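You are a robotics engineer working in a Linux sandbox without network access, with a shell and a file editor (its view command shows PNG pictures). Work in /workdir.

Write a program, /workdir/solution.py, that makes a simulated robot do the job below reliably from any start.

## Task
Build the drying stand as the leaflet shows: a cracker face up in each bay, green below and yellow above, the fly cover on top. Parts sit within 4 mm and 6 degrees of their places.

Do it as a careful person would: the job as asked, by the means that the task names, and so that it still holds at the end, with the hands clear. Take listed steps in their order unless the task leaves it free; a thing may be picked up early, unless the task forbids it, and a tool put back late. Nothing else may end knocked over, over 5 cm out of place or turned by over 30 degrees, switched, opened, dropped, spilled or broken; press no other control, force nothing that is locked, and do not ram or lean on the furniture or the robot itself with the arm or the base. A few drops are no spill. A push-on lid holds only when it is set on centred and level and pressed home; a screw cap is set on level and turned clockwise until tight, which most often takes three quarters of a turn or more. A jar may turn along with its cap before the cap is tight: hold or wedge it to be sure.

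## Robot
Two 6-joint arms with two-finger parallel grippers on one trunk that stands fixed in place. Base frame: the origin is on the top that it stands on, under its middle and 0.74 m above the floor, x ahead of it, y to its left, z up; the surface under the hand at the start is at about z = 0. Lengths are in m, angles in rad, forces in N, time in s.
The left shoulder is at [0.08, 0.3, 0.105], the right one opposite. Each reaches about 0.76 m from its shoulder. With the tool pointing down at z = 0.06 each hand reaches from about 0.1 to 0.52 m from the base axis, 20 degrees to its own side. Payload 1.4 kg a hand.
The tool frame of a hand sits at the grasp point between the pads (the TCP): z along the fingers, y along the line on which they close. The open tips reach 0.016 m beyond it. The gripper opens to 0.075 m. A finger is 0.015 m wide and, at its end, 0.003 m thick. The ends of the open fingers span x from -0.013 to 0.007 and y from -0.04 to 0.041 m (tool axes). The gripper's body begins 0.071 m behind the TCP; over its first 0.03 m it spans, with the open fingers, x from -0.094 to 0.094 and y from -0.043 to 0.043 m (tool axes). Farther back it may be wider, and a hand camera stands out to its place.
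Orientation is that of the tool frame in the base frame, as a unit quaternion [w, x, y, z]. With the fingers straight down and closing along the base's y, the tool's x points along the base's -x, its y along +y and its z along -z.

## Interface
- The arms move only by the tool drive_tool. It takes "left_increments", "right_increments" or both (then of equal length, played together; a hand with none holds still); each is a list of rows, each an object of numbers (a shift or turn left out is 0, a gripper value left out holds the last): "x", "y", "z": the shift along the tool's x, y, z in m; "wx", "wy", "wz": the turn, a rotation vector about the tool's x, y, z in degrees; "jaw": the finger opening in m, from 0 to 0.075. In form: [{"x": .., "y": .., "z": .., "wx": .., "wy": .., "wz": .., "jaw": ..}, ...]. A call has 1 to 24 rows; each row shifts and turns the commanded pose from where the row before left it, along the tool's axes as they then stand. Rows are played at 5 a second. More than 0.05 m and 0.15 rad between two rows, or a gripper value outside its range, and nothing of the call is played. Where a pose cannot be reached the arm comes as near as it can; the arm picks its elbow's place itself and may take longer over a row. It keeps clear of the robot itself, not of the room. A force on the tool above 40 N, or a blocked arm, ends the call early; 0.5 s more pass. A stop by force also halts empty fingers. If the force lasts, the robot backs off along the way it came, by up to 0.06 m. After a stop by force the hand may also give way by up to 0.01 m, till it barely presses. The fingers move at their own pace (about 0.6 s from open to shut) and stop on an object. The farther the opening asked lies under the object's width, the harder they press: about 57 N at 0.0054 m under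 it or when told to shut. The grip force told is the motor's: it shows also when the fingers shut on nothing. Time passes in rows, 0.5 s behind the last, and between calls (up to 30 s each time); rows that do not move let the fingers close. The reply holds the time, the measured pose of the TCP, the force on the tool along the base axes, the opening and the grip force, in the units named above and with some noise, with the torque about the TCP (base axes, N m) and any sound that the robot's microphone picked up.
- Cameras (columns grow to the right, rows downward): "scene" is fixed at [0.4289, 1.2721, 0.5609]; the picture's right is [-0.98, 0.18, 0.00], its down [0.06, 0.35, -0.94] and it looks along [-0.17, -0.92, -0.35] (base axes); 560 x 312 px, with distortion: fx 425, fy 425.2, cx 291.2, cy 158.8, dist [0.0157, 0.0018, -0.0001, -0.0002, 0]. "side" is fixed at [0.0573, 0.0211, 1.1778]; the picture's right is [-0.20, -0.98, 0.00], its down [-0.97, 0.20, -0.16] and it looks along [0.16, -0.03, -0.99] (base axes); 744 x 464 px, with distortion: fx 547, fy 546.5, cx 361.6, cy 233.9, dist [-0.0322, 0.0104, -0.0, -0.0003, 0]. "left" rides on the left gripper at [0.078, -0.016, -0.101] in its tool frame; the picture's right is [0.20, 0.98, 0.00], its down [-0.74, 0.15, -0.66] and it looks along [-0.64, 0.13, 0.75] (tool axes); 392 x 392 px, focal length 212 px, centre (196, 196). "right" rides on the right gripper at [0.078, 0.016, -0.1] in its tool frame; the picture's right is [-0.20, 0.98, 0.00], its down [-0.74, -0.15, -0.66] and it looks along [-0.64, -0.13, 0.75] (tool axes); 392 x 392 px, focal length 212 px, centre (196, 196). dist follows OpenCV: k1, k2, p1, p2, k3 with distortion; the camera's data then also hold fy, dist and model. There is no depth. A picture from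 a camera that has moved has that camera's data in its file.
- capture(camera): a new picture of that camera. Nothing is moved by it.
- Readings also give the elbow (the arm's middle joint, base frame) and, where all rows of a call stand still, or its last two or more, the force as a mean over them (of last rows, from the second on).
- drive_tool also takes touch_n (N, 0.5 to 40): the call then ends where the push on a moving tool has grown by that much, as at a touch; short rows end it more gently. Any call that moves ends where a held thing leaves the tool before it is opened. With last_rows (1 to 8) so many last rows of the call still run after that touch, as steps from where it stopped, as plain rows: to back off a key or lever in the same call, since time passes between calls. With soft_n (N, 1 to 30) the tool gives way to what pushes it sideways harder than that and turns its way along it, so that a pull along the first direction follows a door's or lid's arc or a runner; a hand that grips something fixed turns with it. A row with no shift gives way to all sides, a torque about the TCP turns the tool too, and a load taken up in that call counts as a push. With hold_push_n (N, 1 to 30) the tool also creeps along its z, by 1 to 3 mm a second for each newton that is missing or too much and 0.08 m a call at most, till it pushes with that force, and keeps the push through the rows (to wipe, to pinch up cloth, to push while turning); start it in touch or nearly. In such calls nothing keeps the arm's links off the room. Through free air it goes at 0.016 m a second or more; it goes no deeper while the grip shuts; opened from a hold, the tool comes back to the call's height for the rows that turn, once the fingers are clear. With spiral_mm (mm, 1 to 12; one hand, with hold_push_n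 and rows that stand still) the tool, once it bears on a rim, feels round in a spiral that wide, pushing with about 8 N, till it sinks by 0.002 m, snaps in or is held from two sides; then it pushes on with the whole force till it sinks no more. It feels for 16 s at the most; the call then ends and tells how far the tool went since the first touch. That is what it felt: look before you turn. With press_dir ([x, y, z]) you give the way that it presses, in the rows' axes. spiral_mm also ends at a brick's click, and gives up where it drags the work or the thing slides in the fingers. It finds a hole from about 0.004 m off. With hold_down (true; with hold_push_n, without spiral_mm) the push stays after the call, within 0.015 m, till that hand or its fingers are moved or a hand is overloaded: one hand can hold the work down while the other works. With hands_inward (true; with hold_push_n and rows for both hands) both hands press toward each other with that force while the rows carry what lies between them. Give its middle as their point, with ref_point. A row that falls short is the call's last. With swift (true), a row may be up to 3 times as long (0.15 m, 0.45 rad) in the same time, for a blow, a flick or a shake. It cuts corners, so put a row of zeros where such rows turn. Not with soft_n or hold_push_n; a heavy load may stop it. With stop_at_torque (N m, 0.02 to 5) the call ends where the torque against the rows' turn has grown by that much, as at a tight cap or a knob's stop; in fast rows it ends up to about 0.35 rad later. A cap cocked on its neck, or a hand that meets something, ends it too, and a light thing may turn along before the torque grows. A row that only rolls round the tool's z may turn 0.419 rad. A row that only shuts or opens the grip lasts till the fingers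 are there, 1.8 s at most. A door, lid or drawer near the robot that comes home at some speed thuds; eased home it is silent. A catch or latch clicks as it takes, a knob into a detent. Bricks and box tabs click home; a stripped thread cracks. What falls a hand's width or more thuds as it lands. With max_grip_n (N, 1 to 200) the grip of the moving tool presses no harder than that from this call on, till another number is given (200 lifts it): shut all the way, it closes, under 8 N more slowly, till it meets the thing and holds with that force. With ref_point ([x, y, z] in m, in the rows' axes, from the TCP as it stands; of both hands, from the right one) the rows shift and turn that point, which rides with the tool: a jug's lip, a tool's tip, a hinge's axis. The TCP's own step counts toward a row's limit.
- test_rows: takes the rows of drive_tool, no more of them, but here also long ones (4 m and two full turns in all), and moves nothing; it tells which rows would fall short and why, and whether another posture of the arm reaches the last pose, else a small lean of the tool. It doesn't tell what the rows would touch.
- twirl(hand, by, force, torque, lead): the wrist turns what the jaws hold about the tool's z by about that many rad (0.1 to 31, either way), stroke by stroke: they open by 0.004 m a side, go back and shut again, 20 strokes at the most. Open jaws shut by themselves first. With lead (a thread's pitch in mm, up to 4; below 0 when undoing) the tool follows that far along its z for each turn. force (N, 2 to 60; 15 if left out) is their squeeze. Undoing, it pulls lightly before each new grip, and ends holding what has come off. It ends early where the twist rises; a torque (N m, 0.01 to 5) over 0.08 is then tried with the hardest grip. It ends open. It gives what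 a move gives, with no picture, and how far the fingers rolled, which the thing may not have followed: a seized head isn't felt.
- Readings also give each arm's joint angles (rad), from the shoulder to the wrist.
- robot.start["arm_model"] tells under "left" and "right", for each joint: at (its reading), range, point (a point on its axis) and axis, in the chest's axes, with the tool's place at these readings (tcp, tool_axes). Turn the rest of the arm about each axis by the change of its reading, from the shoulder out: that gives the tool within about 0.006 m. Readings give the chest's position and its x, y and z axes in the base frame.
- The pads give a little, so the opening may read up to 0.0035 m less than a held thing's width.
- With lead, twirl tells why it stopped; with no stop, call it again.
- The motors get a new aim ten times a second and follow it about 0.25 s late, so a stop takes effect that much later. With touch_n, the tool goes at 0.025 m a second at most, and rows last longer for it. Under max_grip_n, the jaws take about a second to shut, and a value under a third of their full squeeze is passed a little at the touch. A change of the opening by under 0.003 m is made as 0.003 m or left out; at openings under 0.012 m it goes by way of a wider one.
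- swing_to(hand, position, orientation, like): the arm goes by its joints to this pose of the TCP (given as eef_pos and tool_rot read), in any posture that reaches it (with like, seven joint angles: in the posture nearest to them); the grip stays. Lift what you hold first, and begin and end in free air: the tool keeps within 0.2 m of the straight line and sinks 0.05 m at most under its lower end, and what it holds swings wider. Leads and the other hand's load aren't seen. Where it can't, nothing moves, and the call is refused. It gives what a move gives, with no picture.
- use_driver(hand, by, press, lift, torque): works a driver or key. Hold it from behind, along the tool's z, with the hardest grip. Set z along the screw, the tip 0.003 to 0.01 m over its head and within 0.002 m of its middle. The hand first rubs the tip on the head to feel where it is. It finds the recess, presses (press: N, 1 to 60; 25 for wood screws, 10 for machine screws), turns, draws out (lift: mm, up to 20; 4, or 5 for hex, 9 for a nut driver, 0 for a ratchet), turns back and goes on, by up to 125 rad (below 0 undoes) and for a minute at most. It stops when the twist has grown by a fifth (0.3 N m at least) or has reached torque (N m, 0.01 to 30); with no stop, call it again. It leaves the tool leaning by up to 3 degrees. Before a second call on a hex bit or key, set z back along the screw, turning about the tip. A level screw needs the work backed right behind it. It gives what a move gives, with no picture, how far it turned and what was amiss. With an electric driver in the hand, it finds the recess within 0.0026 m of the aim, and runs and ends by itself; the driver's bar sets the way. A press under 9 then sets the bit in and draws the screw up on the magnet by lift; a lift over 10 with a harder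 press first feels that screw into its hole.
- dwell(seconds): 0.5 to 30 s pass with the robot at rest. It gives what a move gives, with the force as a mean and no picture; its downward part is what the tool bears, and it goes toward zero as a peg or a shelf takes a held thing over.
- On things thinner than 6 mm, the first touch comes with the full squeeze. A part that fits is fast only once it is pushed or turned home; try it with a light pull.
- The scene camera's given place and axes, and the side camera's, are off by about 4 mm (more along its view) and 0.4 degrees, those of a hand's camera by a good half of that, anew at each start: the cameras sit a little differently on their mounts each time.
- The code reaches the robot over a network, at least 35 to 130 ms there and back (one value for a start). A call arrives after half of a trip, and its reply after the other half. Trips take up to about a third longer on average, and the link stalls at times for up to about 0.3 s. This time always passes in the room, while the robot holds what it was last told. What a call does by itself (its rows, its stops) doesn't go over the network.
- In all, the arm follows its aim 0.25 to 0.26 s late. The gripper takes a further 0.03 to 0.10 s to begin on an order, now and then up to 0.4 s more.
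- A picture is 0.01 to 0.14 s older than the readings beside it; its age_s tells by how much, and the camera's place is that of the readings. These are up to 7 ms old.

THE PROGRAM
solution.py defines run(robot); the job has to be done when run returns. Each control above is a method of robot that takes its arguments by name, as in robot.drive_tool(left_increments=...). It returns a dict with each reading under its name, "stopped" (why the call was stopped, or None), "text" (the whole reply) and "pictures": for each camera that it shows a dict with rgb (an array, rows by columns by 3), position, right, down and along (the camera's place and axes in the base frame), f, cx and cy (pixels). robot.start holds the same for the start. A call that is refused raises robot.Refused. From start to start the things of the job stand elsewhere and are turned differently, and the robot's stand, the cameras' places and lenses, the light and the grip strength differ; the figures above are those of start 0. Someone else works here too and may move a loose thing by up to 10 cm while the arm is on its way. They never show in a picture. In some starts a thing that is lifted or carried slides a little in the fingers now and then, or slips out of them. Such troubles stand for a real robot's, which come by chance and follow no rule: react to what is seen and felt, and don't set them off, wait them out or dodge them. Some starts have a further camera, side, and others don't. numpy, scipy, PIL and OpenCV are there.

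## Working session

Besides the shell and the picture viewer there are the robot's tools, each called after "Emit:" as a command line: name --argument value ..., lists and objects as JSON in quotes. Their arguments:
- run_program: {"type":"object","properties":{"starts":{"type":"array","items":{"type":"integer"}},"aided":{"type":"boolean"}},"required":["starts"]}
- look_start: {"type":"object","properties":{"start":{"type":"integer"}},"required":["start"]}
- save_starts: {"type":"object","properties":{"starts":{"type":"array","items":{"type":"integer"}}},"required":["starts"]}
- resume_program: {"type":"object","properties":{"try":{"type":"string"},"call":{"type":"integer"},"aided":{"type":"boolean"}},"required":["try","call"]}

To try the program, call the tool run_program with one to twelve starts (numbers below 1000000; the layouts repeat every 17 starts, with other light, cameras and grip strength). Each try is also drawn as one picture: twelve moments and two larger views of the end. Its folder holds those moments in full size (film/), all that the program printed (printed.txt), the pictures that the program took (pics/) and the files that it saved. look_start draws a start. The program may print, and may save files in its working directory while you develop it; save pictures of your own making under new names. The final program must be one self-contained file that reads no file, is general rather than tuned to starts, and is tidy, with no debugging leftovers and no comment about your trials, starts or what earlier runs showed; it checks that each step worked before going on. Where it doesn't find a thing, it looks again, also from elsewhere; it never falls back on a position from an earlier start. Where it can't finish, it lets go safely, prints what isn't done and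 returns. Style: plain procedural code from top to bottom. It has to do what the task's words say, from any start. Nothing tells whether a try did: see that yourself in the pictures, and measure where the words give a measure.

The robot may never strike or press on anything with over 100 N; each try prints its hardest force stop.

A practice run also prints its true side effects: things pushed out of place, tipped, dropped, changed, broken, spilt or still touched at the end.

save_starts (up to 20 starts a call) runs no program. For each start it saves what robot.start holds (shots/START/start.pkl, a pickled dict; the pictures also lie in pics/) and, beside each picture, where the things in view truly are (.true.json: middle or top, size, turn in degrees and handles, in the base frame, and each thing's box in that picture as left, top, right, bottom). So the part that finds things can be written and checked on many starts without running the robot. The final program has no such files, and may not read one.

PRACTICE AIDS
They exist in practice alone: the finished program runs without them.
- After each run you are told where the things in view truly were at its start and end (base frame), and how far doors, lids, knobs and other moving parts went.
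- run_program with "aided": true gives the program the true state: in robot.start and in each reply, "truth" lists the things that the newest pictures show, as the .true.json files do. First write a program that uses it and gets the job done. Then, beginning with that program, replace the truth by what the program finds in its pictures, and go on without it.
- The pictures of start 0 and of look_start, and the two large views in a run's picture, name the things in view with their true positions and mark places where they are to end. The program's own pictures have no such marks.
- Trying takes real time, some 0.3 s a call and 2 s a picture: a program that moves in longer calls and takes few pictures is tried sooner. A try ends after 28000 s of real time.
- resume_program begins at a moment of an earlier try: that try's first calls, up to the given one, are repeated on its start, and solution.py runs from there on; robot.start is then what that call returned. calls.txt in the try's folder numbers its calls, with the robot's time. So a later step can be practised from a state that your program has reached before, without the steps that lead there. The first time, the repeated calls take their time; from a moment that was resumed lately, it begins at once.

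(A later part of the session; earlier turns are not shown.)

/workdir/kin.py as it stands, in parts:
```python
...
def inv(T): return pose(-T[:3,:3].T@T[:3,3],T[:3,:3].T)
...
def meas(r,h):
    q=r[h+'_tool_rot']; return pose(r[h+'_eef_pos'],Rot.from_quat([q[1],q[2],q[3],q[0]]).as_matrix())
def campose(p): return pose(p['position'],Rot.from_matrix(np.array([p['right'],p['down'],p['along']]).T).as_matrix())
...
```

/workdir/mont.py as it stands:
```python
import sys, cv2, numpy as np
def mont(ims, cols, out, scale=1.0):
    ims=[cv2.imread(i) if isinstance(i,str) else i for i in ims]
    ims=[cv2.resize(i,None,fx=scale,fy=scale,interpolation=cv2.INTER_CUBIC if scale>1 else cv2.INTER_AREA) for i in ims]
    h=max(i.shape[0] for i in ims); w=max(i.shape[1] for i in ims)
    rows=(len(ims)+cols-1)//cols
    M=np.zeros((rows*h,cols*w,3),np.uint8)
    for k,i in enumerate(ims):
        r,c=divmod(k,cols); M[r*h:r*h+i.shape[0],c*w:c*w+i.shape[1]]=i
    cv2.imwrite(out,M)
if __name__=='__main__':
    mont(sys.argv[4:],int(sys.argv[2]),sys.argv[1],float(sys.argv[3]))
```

Emit:
run_program --starts '[1,4,7,12]' --aided true

```text
start 1: the program ran to its end; ended at 172 s after 112 calls; force stops 0; side effects: none; picture: runs/004_start1/film.png
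truly, at the start (base frame, m): drying stand base middle [0.331, -0.044, 0.014], turned -91.0 degrees; bamboo post middle [0.193, 0.031, 0.069], turned -85.0 degrees; bamboo post middle [0.198, -0.024, 0.069], turned -85.0 degrees; bamboo post middle [0.203, -0.078, 0.069], turned -85.0 degrees; bamboo post middle [0.209, -0.133, 0.069], turned -85.0 degrees; purple net frame middle [0.375, -0.266, 0.008], turned 1.0 degrees; small green cracker middle [0.239, 0.282, 0.014], turned 105.0 degrees; small green cracker middle [0.119, 0.108, 0.006], turned 103.0 degrees; small green cracker middle [0.577, 0.282, 0.006], turned 35.0 degrees; red net frame middle [0.428, -0.48, 0.008], turned -136.0 degrees; small yellow cracker middle [0.348, 0.276, 0.014], turned -36.0 degrees; small yellow cracker middle [0.365, 0.184, 0.014], turned 14.0 degrees; small yellow cracker middle [0.457, 0.13, 0.011], turned -158.0 degrees; white fly cover middle [0.478, -0.04, 0.026], turned -90.0 degrees; pink cracker sleeve middle [0.411, 0.393, 0.063], turned -90.0 degrees; cracker board middle [0.362, 0.227, 0.004], turned -86.0 degrees
truly, at the end (base frame, m): drying stand base middle [0.331, -0.044, 0.014], turned -91.0 degrees; bamboo post middle [0.193, 0.031, 0.069], turned -85.0 degrees; bamboo post middle [0.198, -0.024, 0.069], turned -85.0 degrees; bamboo post middle [0.203, -0.078, 0.069], turned -85.0 degrees; bamboo post middle [0.209, -0.133, 0.069], turned -85.0 degrees; purple net frame middle [0.375, -0.266, 0.008], turned 1.0 degrees; small green cracker middle [0.239, 0.282, 0.014], turned 105.0 degrees; small green cracker middle [0.119, 0.108, 0.006], turned 103.0 degrees; small green cracker middle [0.577, 0.282, 0.006], turned 35.0 degrees; red net frame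 middle [0.428, -0.48, 0.008], turned -136.0 degrees; small yellow cracker middle [0.348, 0.276, 0.014], turned -36.0 degrees; small yellow cracker middle [0.365, 0.184, 0.014], turned 14.0 degrees; small yellow cracker middle [0.457, 0.13, 0.011], turned -158.0 degrees; white fly cover middle [0.478, -0.04, 0.026], turned -90.0 degrees; post holder middle [0.201, -0.051, 0.01], turned -85.0 degrees; cracker board middle [0.362, 0.227, 0.004], turned -86.0 degrees

start 4: the program ran to its end; ended at 192 s after 116 calls; force stops 0; side effects: none; picture: runs/004_start4/film.png
truly, at the start (base frame, m): drying stand base middle [0.345, -0.049, 0.014], turned -89.0 degrees; bamboo post middle [0.234, 0.018, 0.069], turned -105.0 degrees; bamboo post middle [0.22, -0.035, 0.069], turned -105.0 degrees; bamboo post middle [0.206, -0.088, 0.069], turned -105.0 degrees; bamboo post middle [0.191, -0.142, 0.069], turned -105.0 degrees; purple net frame middle [0.289, -0.282, 0.008], turned -9.0 degrees; small green cracker middle [0.247, 0.29, 0.013], turned -82.0 degrees; small green cracker middle [0.355, 0.258, 0.014], turned -14.0 degrees; small green cracker middle [0.445, 0.309, 0.014], turned -130.0 degrees; red net frame middle [0.478, -0.479, 0.008], turned 29.0 degrees; small yellow cracker middle [0.107, 0.104, 0.006], turned -173.0 degrees; small yellow cracker middle [0.363, 0.172, 0.014], turned 16.0 degrees; small yellow cracker middle [0.461, 0.154, 0.014], turned -102.0 degrees; white fly cover middle [0.478, -0.04, 0.026], turned -90.0 degrees; pink cracker sleeve middle [0.411, 0.393, 0.063], turned -90.0 degrees; cracker board middle [0.359, 0.215, 0.004], turned -84.0 degrees
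truly, at the end (base frame, m): drying stand base middle [0.345, -0.049, 0.014], turned -89.0 degrees; bamboo post middle [0.234, 0.018, 0.069], turned -105.0 degrees; bamboo post middle [0.22, -0.035, 0.069], turned -105.0 degrees; bamboo post middle [0.206, -0.088, 0.069], turned -105.0 degrees; bamboo post middle [0.191, -0.142, 0.069], turned -105.0 degrees; purple net frame middle [0.289, -0.282, 0.008], turned -9.0 degrees; small green cracker middle [0.247, 0.29, 0.013], turned -82.0 degrees; small green cracker middle [0.355, 0.258, 0.014], turned -14.0 degrees; small green cracker middle [0.445, 0.309, 0.014], turned -130.0 degrees; red net frame middle [0.478, -0.479, 0.008], turned 29.0 degrees; small yellow cracker middle [0.107, 0.104, 0.006], turned -173.0 degrees; small yellow cracker middle [0.363, 0.172, 0.014], turned 16.0 degrees; small yellow cracker middle [0.461, 0.154, 0.014], turned -102.0 degrees; white fly cover middle [0.478, -0.04, 0.026], turned -90.0 degrees; post holder middle [0.213, -0.062, 0.01], turned -105.0 degrees; cracker board middle [0.359, 0.215, 0.004], turned -84.0 degrees

start 7: the program ran to its end; ended at 157 s after 111 calls; force stops 0; side effects: none; picture: runs/004_start7/film.png
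truly, at the start (base frame, m): drying stand base middle [0.325, 0.048, 0.014], turned -92.0 degrees; bamboo post middle [0.228, 0.143, 0.069], turned -90.0 degrees; bamboo post middle [0.228, 0.088, 0.069], turned -90.0 degrees; bamboo post middle [0.228, 0.033, 0.069], turned -90.0 degrees; bamboo post middle [0.228, -0.022, 0.069], turned -90.0 degrees; purple net frame middle [0.338, -0.176, 0.008], turned -5.0 degrees; small green cracker middle [0.548, 0.359, 0.006], turned -169.0 degrees; small green cracker middle [0.149, 0.208, 0.006], turned -151.0 degrees; small green cracker middle [0.453, 0.339, 0.014], turned 33.0 degrees; red net frame middle [0.342, -0.378, 0.008], turned -32.0 degrees; small yellow cracker middle [0.144, 0.084, 0.006], turned -35.0 degrees; small yellow cracker middle [0.371, 0.325, 0.014], turned -7.0 degrees; small yellow cracker middle [0.49, 0.239, 0.011], turned 87.0 degrees; white fly cover middle [0.481, 0.038, 0.026], turned -92.0 degrees; cracker board middle [0.368, 0.328, 0.004], turned -86.0 degrees; pink cracker sleeve middle [0.411, 0.493, 0.063], turned -90.0 degrees
truly, at the end (base frame, m): drying stand base middle [0.325, 0.048, 0.014], turned -92.0 degrees; bamboo post middle [0.228, 0.143, 0.069], turned -90.0 degrees; bamboo post middle [0.228, 0.088, 0.069], turned -90.0 degrees; bamboo post middle [0.228, 0.033, 0.069], turned -90.0 degrees; bamboo post middle [0.228, -0.022, 0.069], turned -90.0 degrees; purple net frame middle [0.338, -0.176, 0.008], turned -5.0 degrees; small green cracker middle [0.548, 0.359, 0.006], turned -169.0 degrees; small green cracker middle [0.149, 0.208, 0.006], turned -151.0 degrees; small green cracker middle [0.453, 0.339, 0.014], turned 33.0 degrees; red net frame middle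 [0.342, -0.378, 0.008], turned -32.0 degrees; small yellow cracker middle [0.144, 0.084, 0.006], turned -35.0 degrees; small yellow cracker middle [0.371, 0.325, 0.014], turned -7.0 degrees; small yellow cracker middle [0.49, 0.239, 0.011], turned 87.0 degrees; white fly cover middle [0.481, 0.038, 0.026], turned -92.0 degrees; post holder middle [0.228, 0.06, 0.01], turned -90.0 degrees; stand leaflet middle [0.646, 0.049, 0.133], turned -90.0 degrees

start 12: the program ran to its end; ended at 174 s after 112 calls; force stops 0; side effects: none; picture: runs/004_start12/film.png
truly, at the start (base frame, m): drying stand base middle [0.343, -0.047, 0.014], turned -86.0 degrees; bamboo post middle [0.224, 0.072, 0.069], turned -87.0 degrees; bamboo post middle [0.227, 0.017, 0.069], turned -87.0 degrees; bamboo post middle [0.229, -0.038, 0.069], turned -87.0 degrees; bamboo post middle [0.232, -0.093, 0.069], turned -87.0 degrees; purple net frame middle [0.37, -0.269, 0.008], turned -3.0 degrees; small green cracker middle [0.305, 0.286, 0.014], turned -170.0 degrees; small green cracker middle [0.548, 0.261, 0.006], turned -91.0 degrees; small green cracker middle [0.405, 0.277, 0.014], turned 114.0 degrees; red net frame middle [0.347, -0.489, 0.008], turned -58.0 degrees; small yellow cracker middle [0.125, -0.142, 0.006], turned 19.0 degrees; small yellow cracker middle [0.288, 0.184, 0.014], turned -4.0 degrees; small yellow cracker middle [0.16, 0.238, 0.006], turned -120.0 degrees; white fly cover middle [0.478, -0.04, 0.026], turned -90.0 degrees; pink cracker sleeve middle [0.411, 0.393, 0.063], turned -90.0 degrees; cracker board middle [0.362, 0.227, 0.004], turned -90.0 degrees
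truly, at the end (base frame, m): drying stand base middle [0.343, -0.047, 0.014], turned -86.0 degrees; bamboo post middle [0.224, 0.072, 0.069], turned -87.0 degrees; bamboo post middle [0.227, 0.017, 0.069], turned -87.0 degrees; bamboo post middle [0.229, -0.038, 0.069], turned -87.0 degrees; bamboo post middle [0.232, -0.093, 0.069], turned -87.0 degrees; purple net frame middle [0.37, -0.269, 0.008], turned -3.0 degrees; small green cracker middle [0.305, 0.286, 0.014], turned -170.0 degrees; small green cracker middle [0.548, 0.261, 0.006], turned -91.0 degrees; small green cracker middle [0.405, 0.277, 0.014], turned 114.0 degrees; red net frame middle [0.347, -0.489, 0.008], turned -58.0 degrees; small yellow cracker middle [0.125, -0.142, 0.006], turned 19.0 degrees; small yellow cracker middle [0.288, 0.184, 0.014], turned -4.0 degrees; small yellow cracker middle [0.16, 0.238, 0.006], turned -120.0 degrees; white fly cover middle [0.478, -0.04, 0.026], turned -90.0 degrees; post holder middle [0.228, -0.011, 0.01], turned -87.0 degrees; cracker board middle [0.362, 0.227, 0.004], turned -90.0 degrees
```

```bash
cd /workdir; python3 -c "
import pickle,cv2,numpy as np
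from mont import mont
ims=[];names={}
for s in (1,4,7,12):
    D=pickle.load(open(f'runs/004_start{s}/log.pkl','rb')); L=D['log']
    print(s,len(L),[l['tag'] for l in L[-3:]])
    for l in L:
        for t in l['truth'] or []: names[t['name']]=(t['size'],t.get('handles'),t['centre'],t['tilt'],s)
    ims+=[L[k]['pic']['rgb'][:,:,::-1].copy() for k in (3,10,27,33)]
mont(ims,4,'v/a.png',1.0)
for k,v in names.items(): print(k,v)
D=pickle.load(open(f'runs/004_start4/log.pkl','rb')); L=D['log']
mont([l['pic']['rgb'][:,:,::-1].copy() for l in L[-2:]],2,'v/b.png',2.2)
"
```

```text
1 50 ['drying stand base', 'gside', 'gfront']
4 50 ['purple net frame', 'gside', 'gfront']
7 50 ['drying stand base', 'gside', 'gfront']
12 50 ['drying stand base', 'gside', 'gfront']
drying stand base ([0.292, 0.116, 0.028], None, [0.343, -0.047, 0.014], 0, 12)
bamboo post ([0.021, 0.021, 0.127], None, [0.232, -0.093, 0.069], 0, 12)
purple net frame ([0.292, 0.092, 0.016], None, [0.37, -0.269, 0.008], 0, 12)
small green cracker ([0.055, 0.055, 0.012], None, [0.405, 0.277, 0.014], 0, 12)
red net frame ([0.292, 0.092, 0.016], None, [0.347, -0.489, 0.008], 0, 12)
small yellow cracker ([0.055, 0.055, 0.012], None, [0.16, 0.238, 0.006], 0, 12)
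white fly cover ([0.224, 0.092, 0.052], None, [0.478, -0.04, 0.026], 0, 12)
post holder ([0.22, 0.036, 0.02], None, [0.228, -0.011, 0.01], 0, 12)
cracker board ([0.165, 0.245, 0.008], None, [0.362, 0.227, 0.004], 0, 12)
pink cracker sleeve ([0.05, 0.05, 0.126], None, [0.411, 0.393, 0.063], 0, 12)
stand leaflet ([0.42, 0.193, 0.265], None, [0.637, -0.048, 0.133], 0, 12)
blue tin top ([0.144, 0.144, 0.051], None, [0.283, 0.434, 0.026], 0, 12)
```

View /workdir/v/a.png

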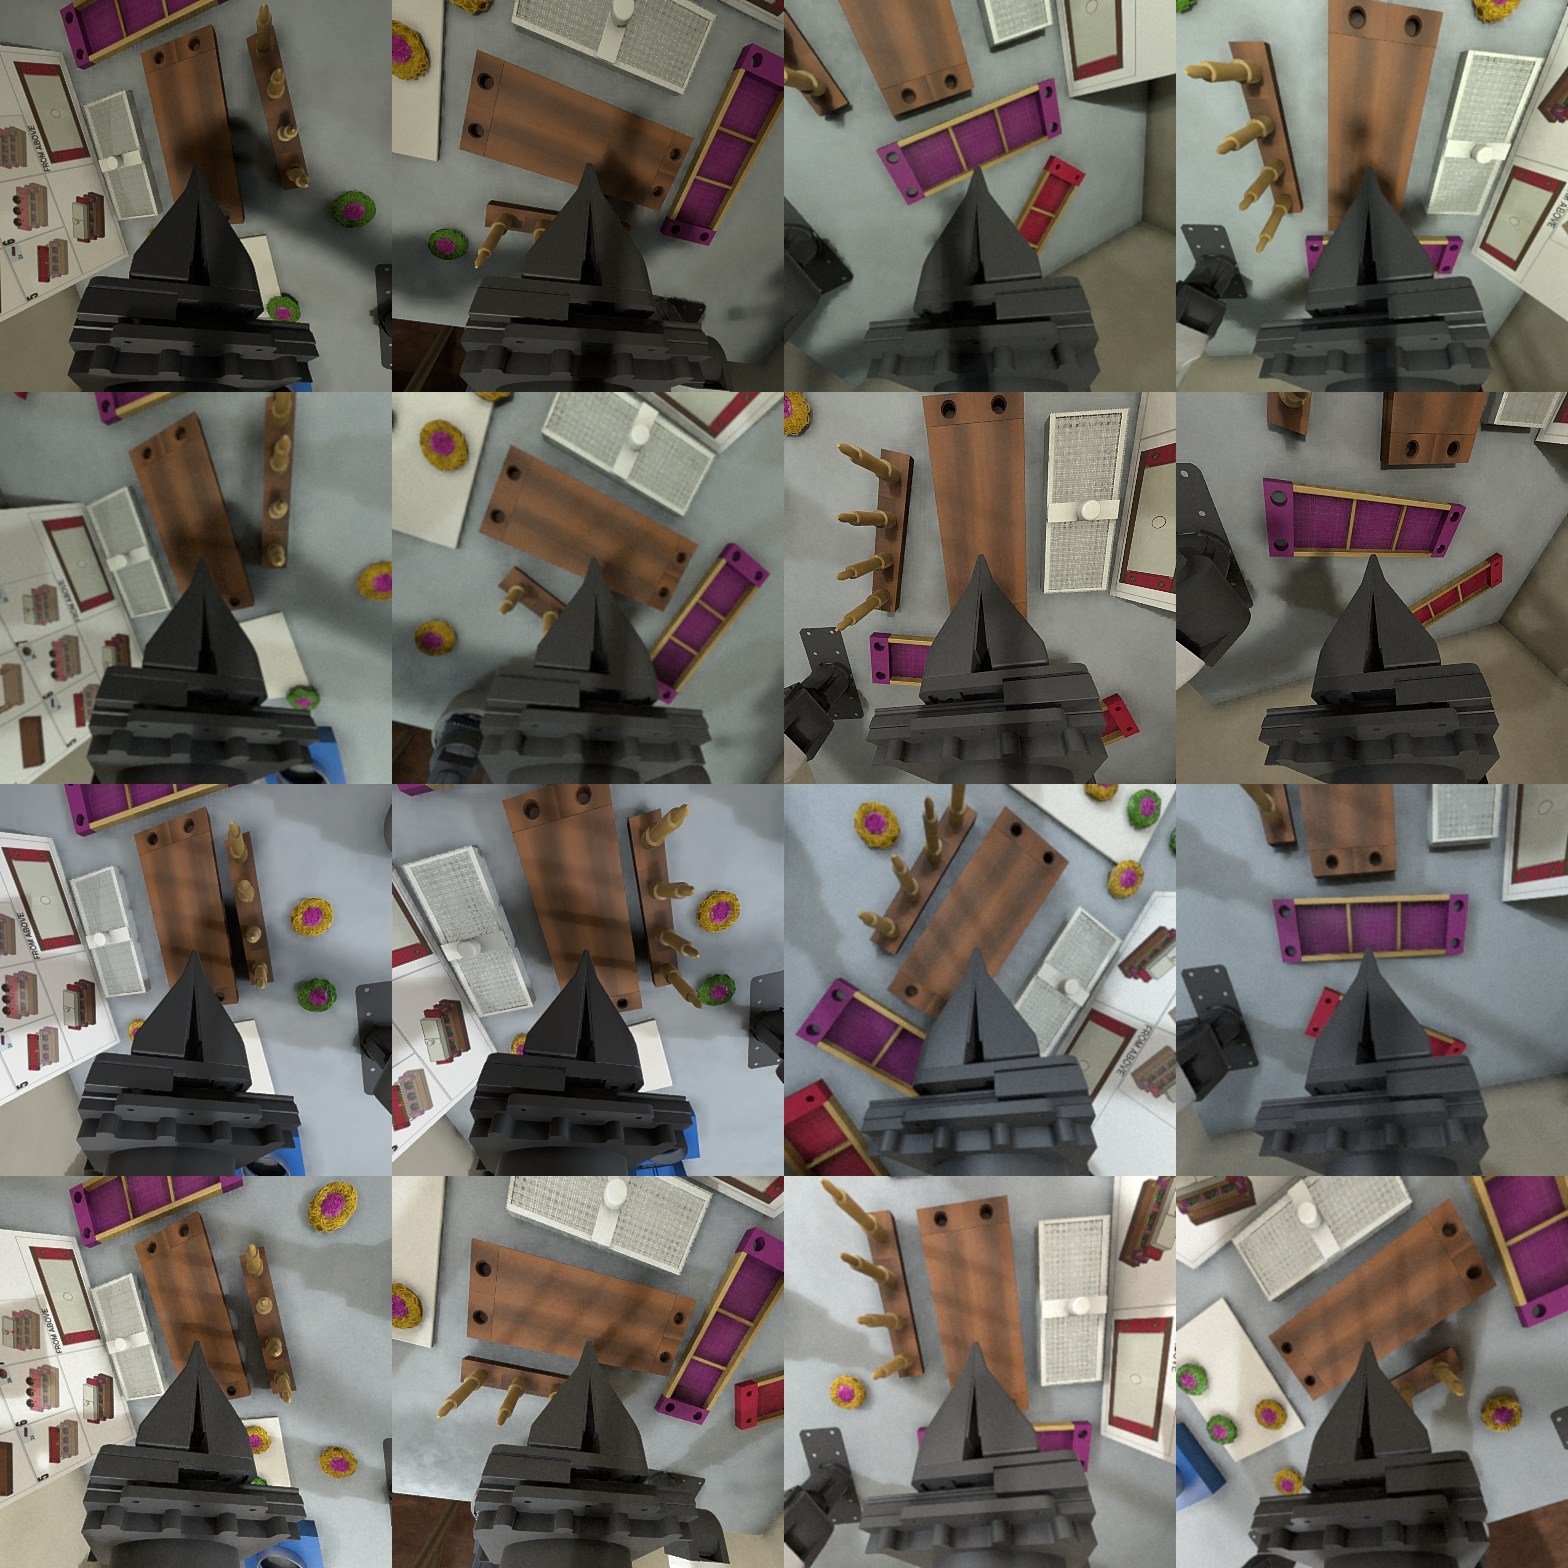

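View /workdir/v/b.png

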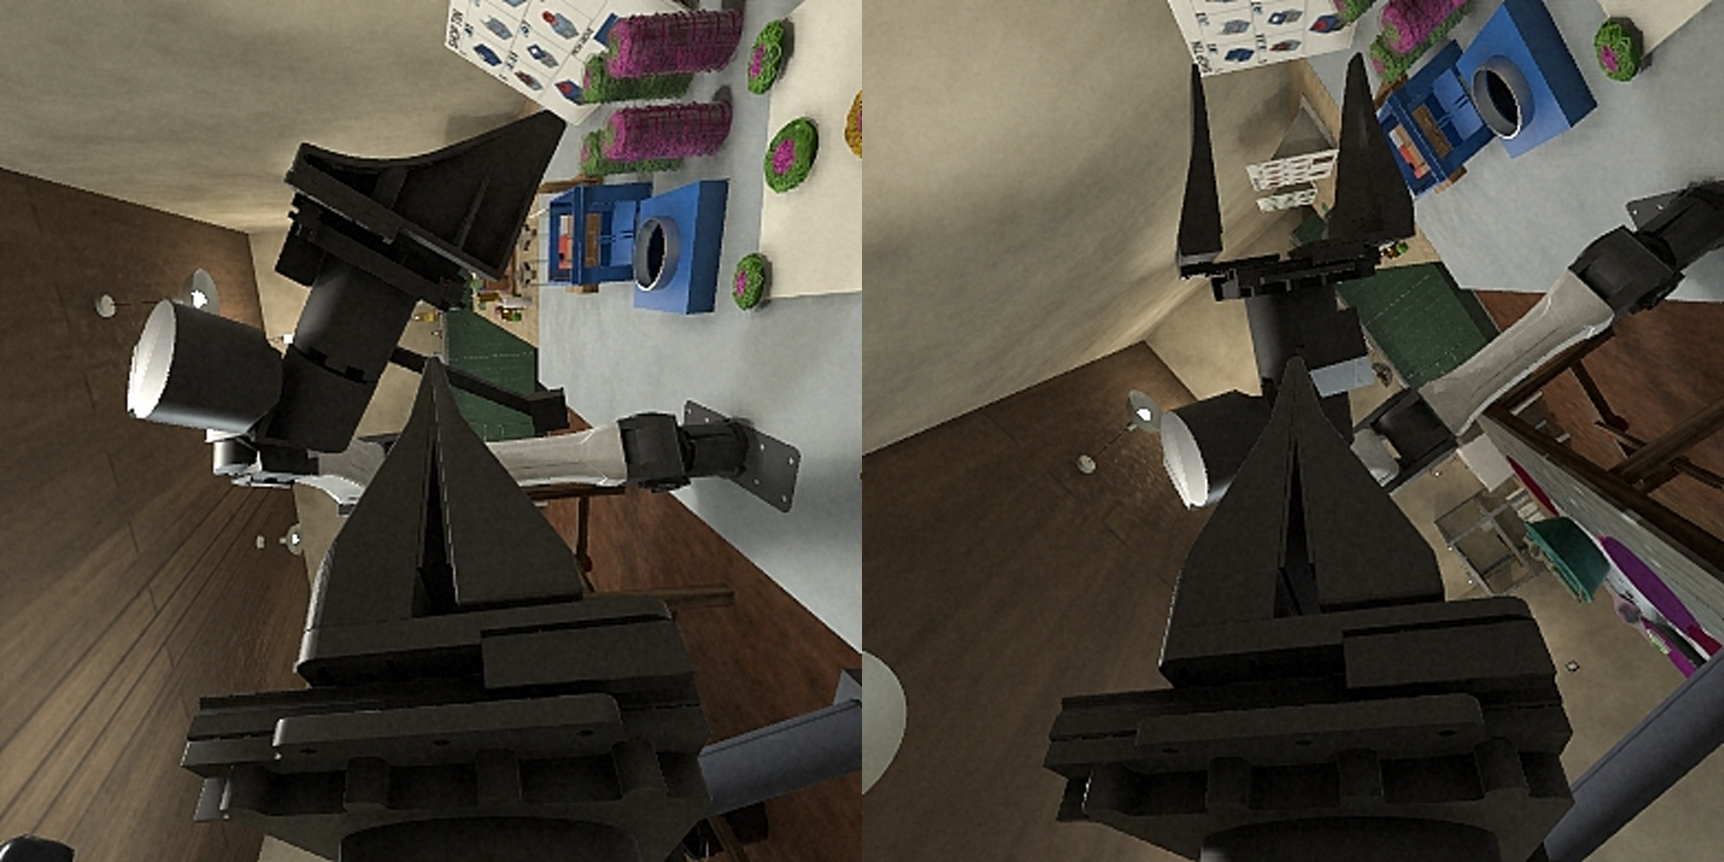

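```bash
cd /workdir; cat > col.py <<'E'
from kin import *
from mont import mont
import glob
# chroma plots per run
ims=[]
for s in (1,4,7,12):
    L=pickle.load(open(f'runs/004_start{s}/log.pkl','rb'))['log']
    for h in ('left','right'):
        px=np.concatenate([cv2.GaussianBlur(l['pic']['rgb'],(0,0),1)[:230].reshape(-1,3) for l in L[:48] if l['cam']==h]).astype(float)+4
        px=px[px.max(1)>40]
        u=np.log(px[:,0]/px[:,1]); v=np.log(px[:,2]/px[:,1])
        H,_,_=np.histogram2d(v,u,bins=400,range=[[-2.5,1.5],[-1.5,2.5]])
        im=cv2.applyColorMap((np.log1p(H)/np.log1p(H.max())*255).astype(np.uint8),cv2.COLORMAP_TURBO)[::-1].copy()
        for k in range(0,400,50): im[k,::4]=255; im[::4,k]=255
        im[150,:]=255; im[:,150]=255
        ims.append(im)
mont(ims,4,'v/a.png',1.0)
E
python3 col.py
```

```text
(no output)
```

View /workdir/v/a.png

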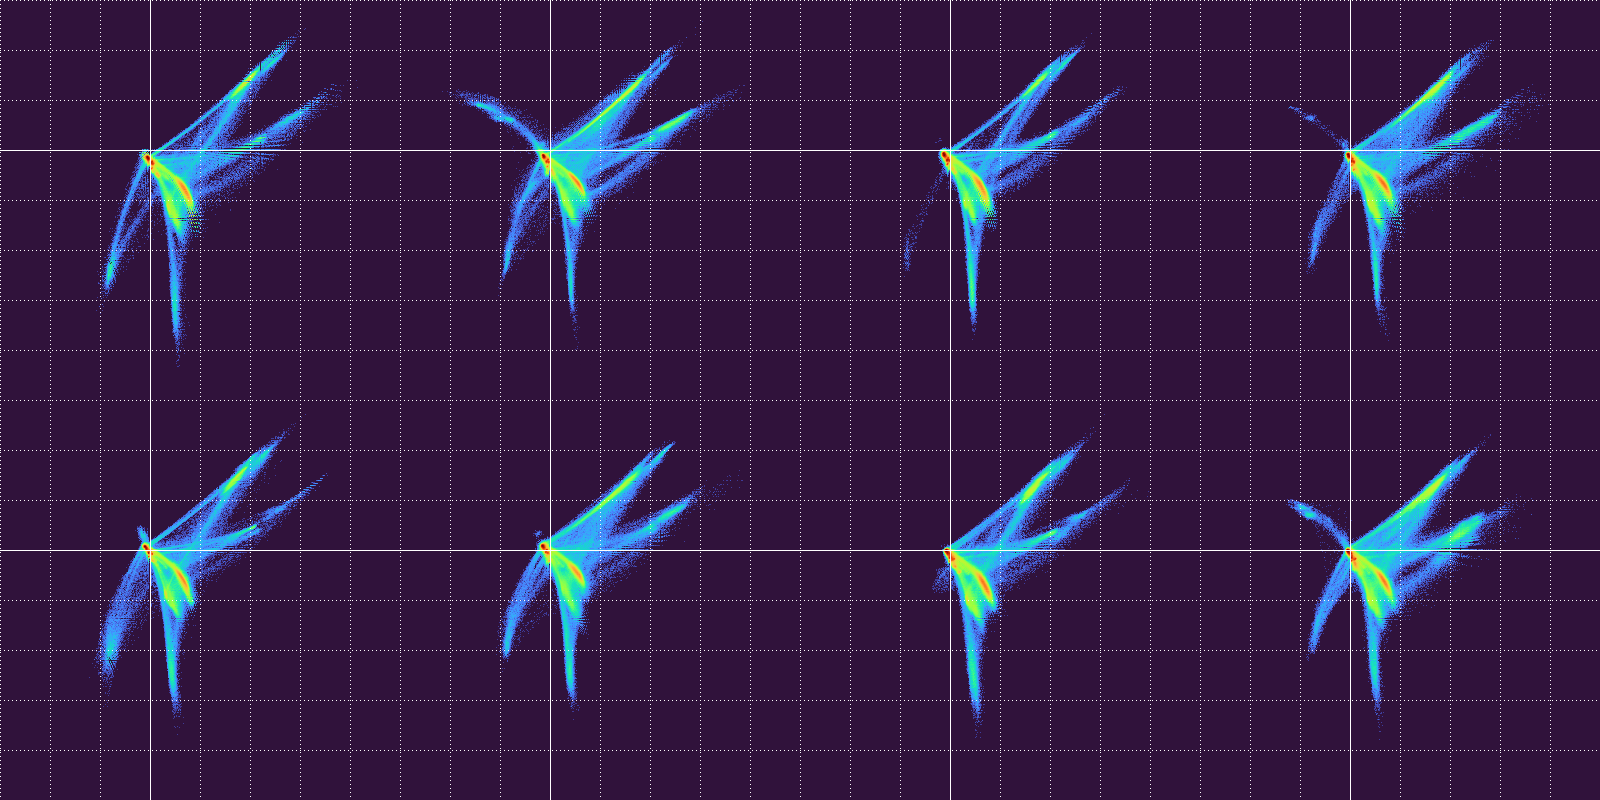

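```bash
cd /workdir; cat > zoom.py <<'E'
import cv2,numpy as np
def zoom(rgb,x0,y0,x1,y1,k,step=20,gamma=1.0):
    im=(255*(rgb[y0:y1,x0:x1,::-1]/255.)**gamma).astype(np.uint8)
    im=cv2.resize(im,None,fx=k,fy=k,interpolation=cv2.INTER_CUBIC)
    if step:
      for x in range(-(-x0//step)*step,x1,step):
        X=int((x-x0+0.5)*k); im[::6,X]=(0,255,255); cv2.putText(im,str(x),(X+2,12),0,0.4,(0,255,255),1)
      for y in range(-(-y0//step)*step,y1,step):
        Y=int((y-y0+0.5)*k); im[Y,::6]=(0,255,255); cv2.putText(im,str(y),(2,Y-2),0,0.4,(0,255,255),1)
    return im
E
python3 -c "
import pickle
from zoom import *
from mont import mont
L=pickle.load(open('runs/003_start0/log.pkl','rb'))
d={l['tag']:l for l in L}
print(d['cracker side']['r']['left_gripper_width'],d['jaw20']['r']['left_gripper_width'])
mont([zoom(d[t]['pic']['rgb'],0,140,392,392,3.2,gamma=0.6) for t in ('cracker side','jaw20')],1,'v/a.png')
"
```

```text
0.075 0.0197
```

View /workdir/v/a.png

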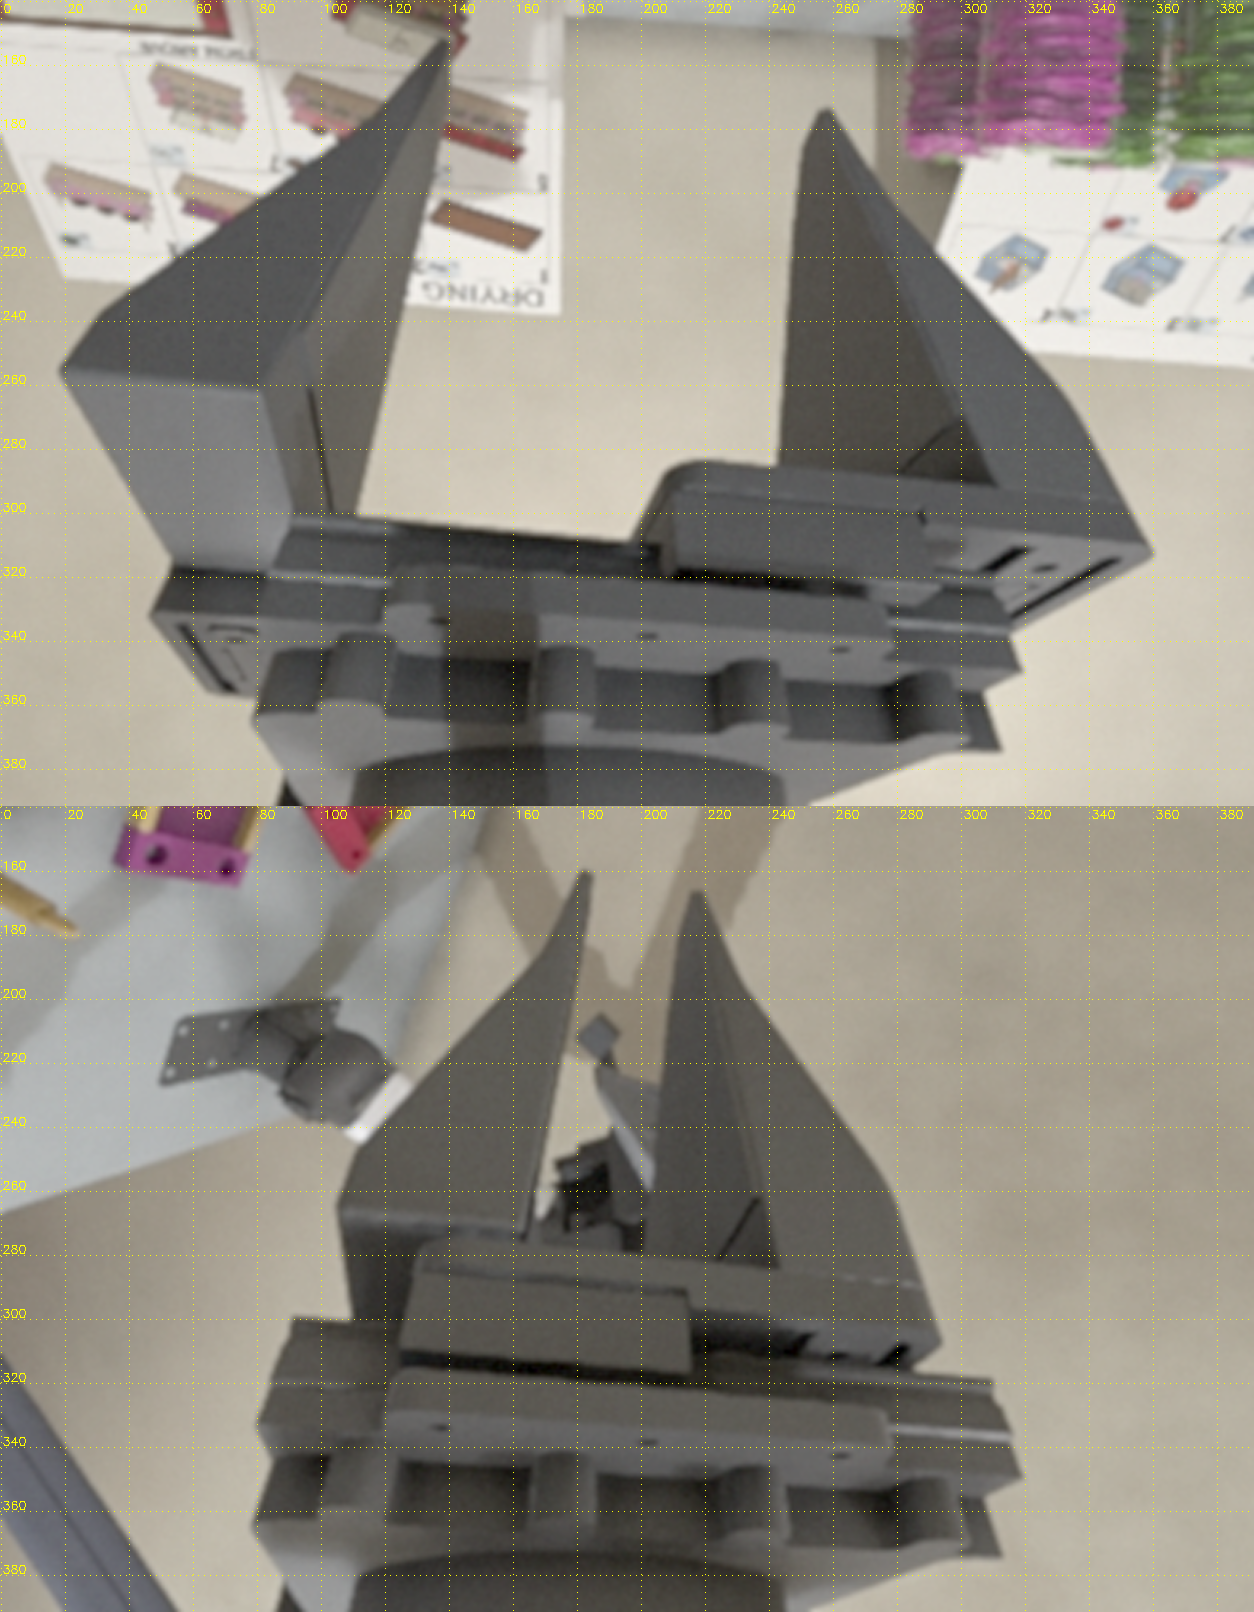

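```bash
cd /workdir; python3 -c "
from kin import *
L=pickle.load(open('runs/003_start0/log.pkl','rb')); d={l['tag']:l for l in L}
l=d['jaw20']; X=inv(meas(l['r'],'left'))@campose(l['pic']); f=l['pic']['f']
def ray(u): return X[:3,:3]@[(u[0]+.5-196)/f,(u[1]+.5-196)/f,1]
for n,sg,a,b in [('tip',-1,(138,152),(182.6,160.1)),('outer base',-1,(18.3,255.1),(104.8,264.8)),('inner base',-1,(81.4,262),(163.6,272)),('bend',-1,(29.8,238.9),(110.4,247.6)),('tip',1,(257.6,173.6),(217.3,166)),('outer base',1,(359.8,312),(293.6,306.7)),('bend',1,(333.9,264.5),(277.6,258)),('rack',1,(212,285.4),(130.8,275.8))]:
    o1=X[:3,3]-[0,sg*0.0375,0]; o2=X[:3,3]-[0,sg*0.00985,0]
    t=np.linalg.lstsq(np.c_[ray(a),-ray(b)],o2-o1,rcond=None)[0]
    print(n,sg,np.round(1000*(o1+t[0]*ray(a)),1),np.round(1000*(o2+t[1]*ray(b)),1))
# side view of gripper: back-project onto plane y=const of the left tool
from zoom import *
from mont import mont
D=pickle.load(open('runs/004_start4/log.pkl','rb'));ims=[]
for l,ax in zip(D['log'][-2:],(1,0)):
    T=meas(l['r'],'left'); C=inv(campose(l['pic']))@T
    a=np.arange(-0.16,0.16,0.0004); z=np.arange(-0.26,0.06,0.0004); A,Z=np.meshgrid(a,z)
    P=np.stack([A,0*A-0.04,Z,1+0*A],-1) if ax==1 else np.stack([0*A-0.03,A,Z,1+0*A],-1)
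    Q=P@C.T; u=Q[...,0]/Q[...,2]*f+195.5; v=Q[...,1]/Q[...,2]*f+195.5
    im=cv2.remap((255*(l['pic']['rgb'][:,:,::-1]/255)**0.55).astype(np.uint8),u.astype('f'),v.astype('f'),cv2.INTER_CUBIC)
    for k in range(0,800,50):
        im[k,::5]=(0,255,255); im[::5,k]=(0,255,255); cv2.putText(im,str(round(a[k]*1000)),(k+1,10),0,.35,(0,255,255)); cv2.putText(im,str(round(z[k]*1000)),(1,k),0,.35,(0,255,255))
    ims.append(im)
mont(ims,2,'v/a.png')
"
```

```text
tip -1 [ 7.3  0.2 14.2] [ 7.2  0.2 14.1]
outer base -1 [  6.5 -23.6 -61.2] [  6.5 -23.6 -61.3]
inner base -1 [  8.1  -3.1 -62.1] [  7.9  -3.1 -62.5]
bend -1 [  6.4 -23.8 -54.5] [  6.5 -23.8 -54.3]
tip 1 [ 7.   3.1 14.1] [ 7.2  3.1 14.3]
outer base 1 [  5.6  25.7 -69.1] [  5.5  25.7 -69.3]
bend 1 [  5.4  25.9 -48.8] [  5.3  25.9 -49. ]
rack 1 [  9.  -33.4 -66.2] [  9.2 -33.4 -65.8]
```

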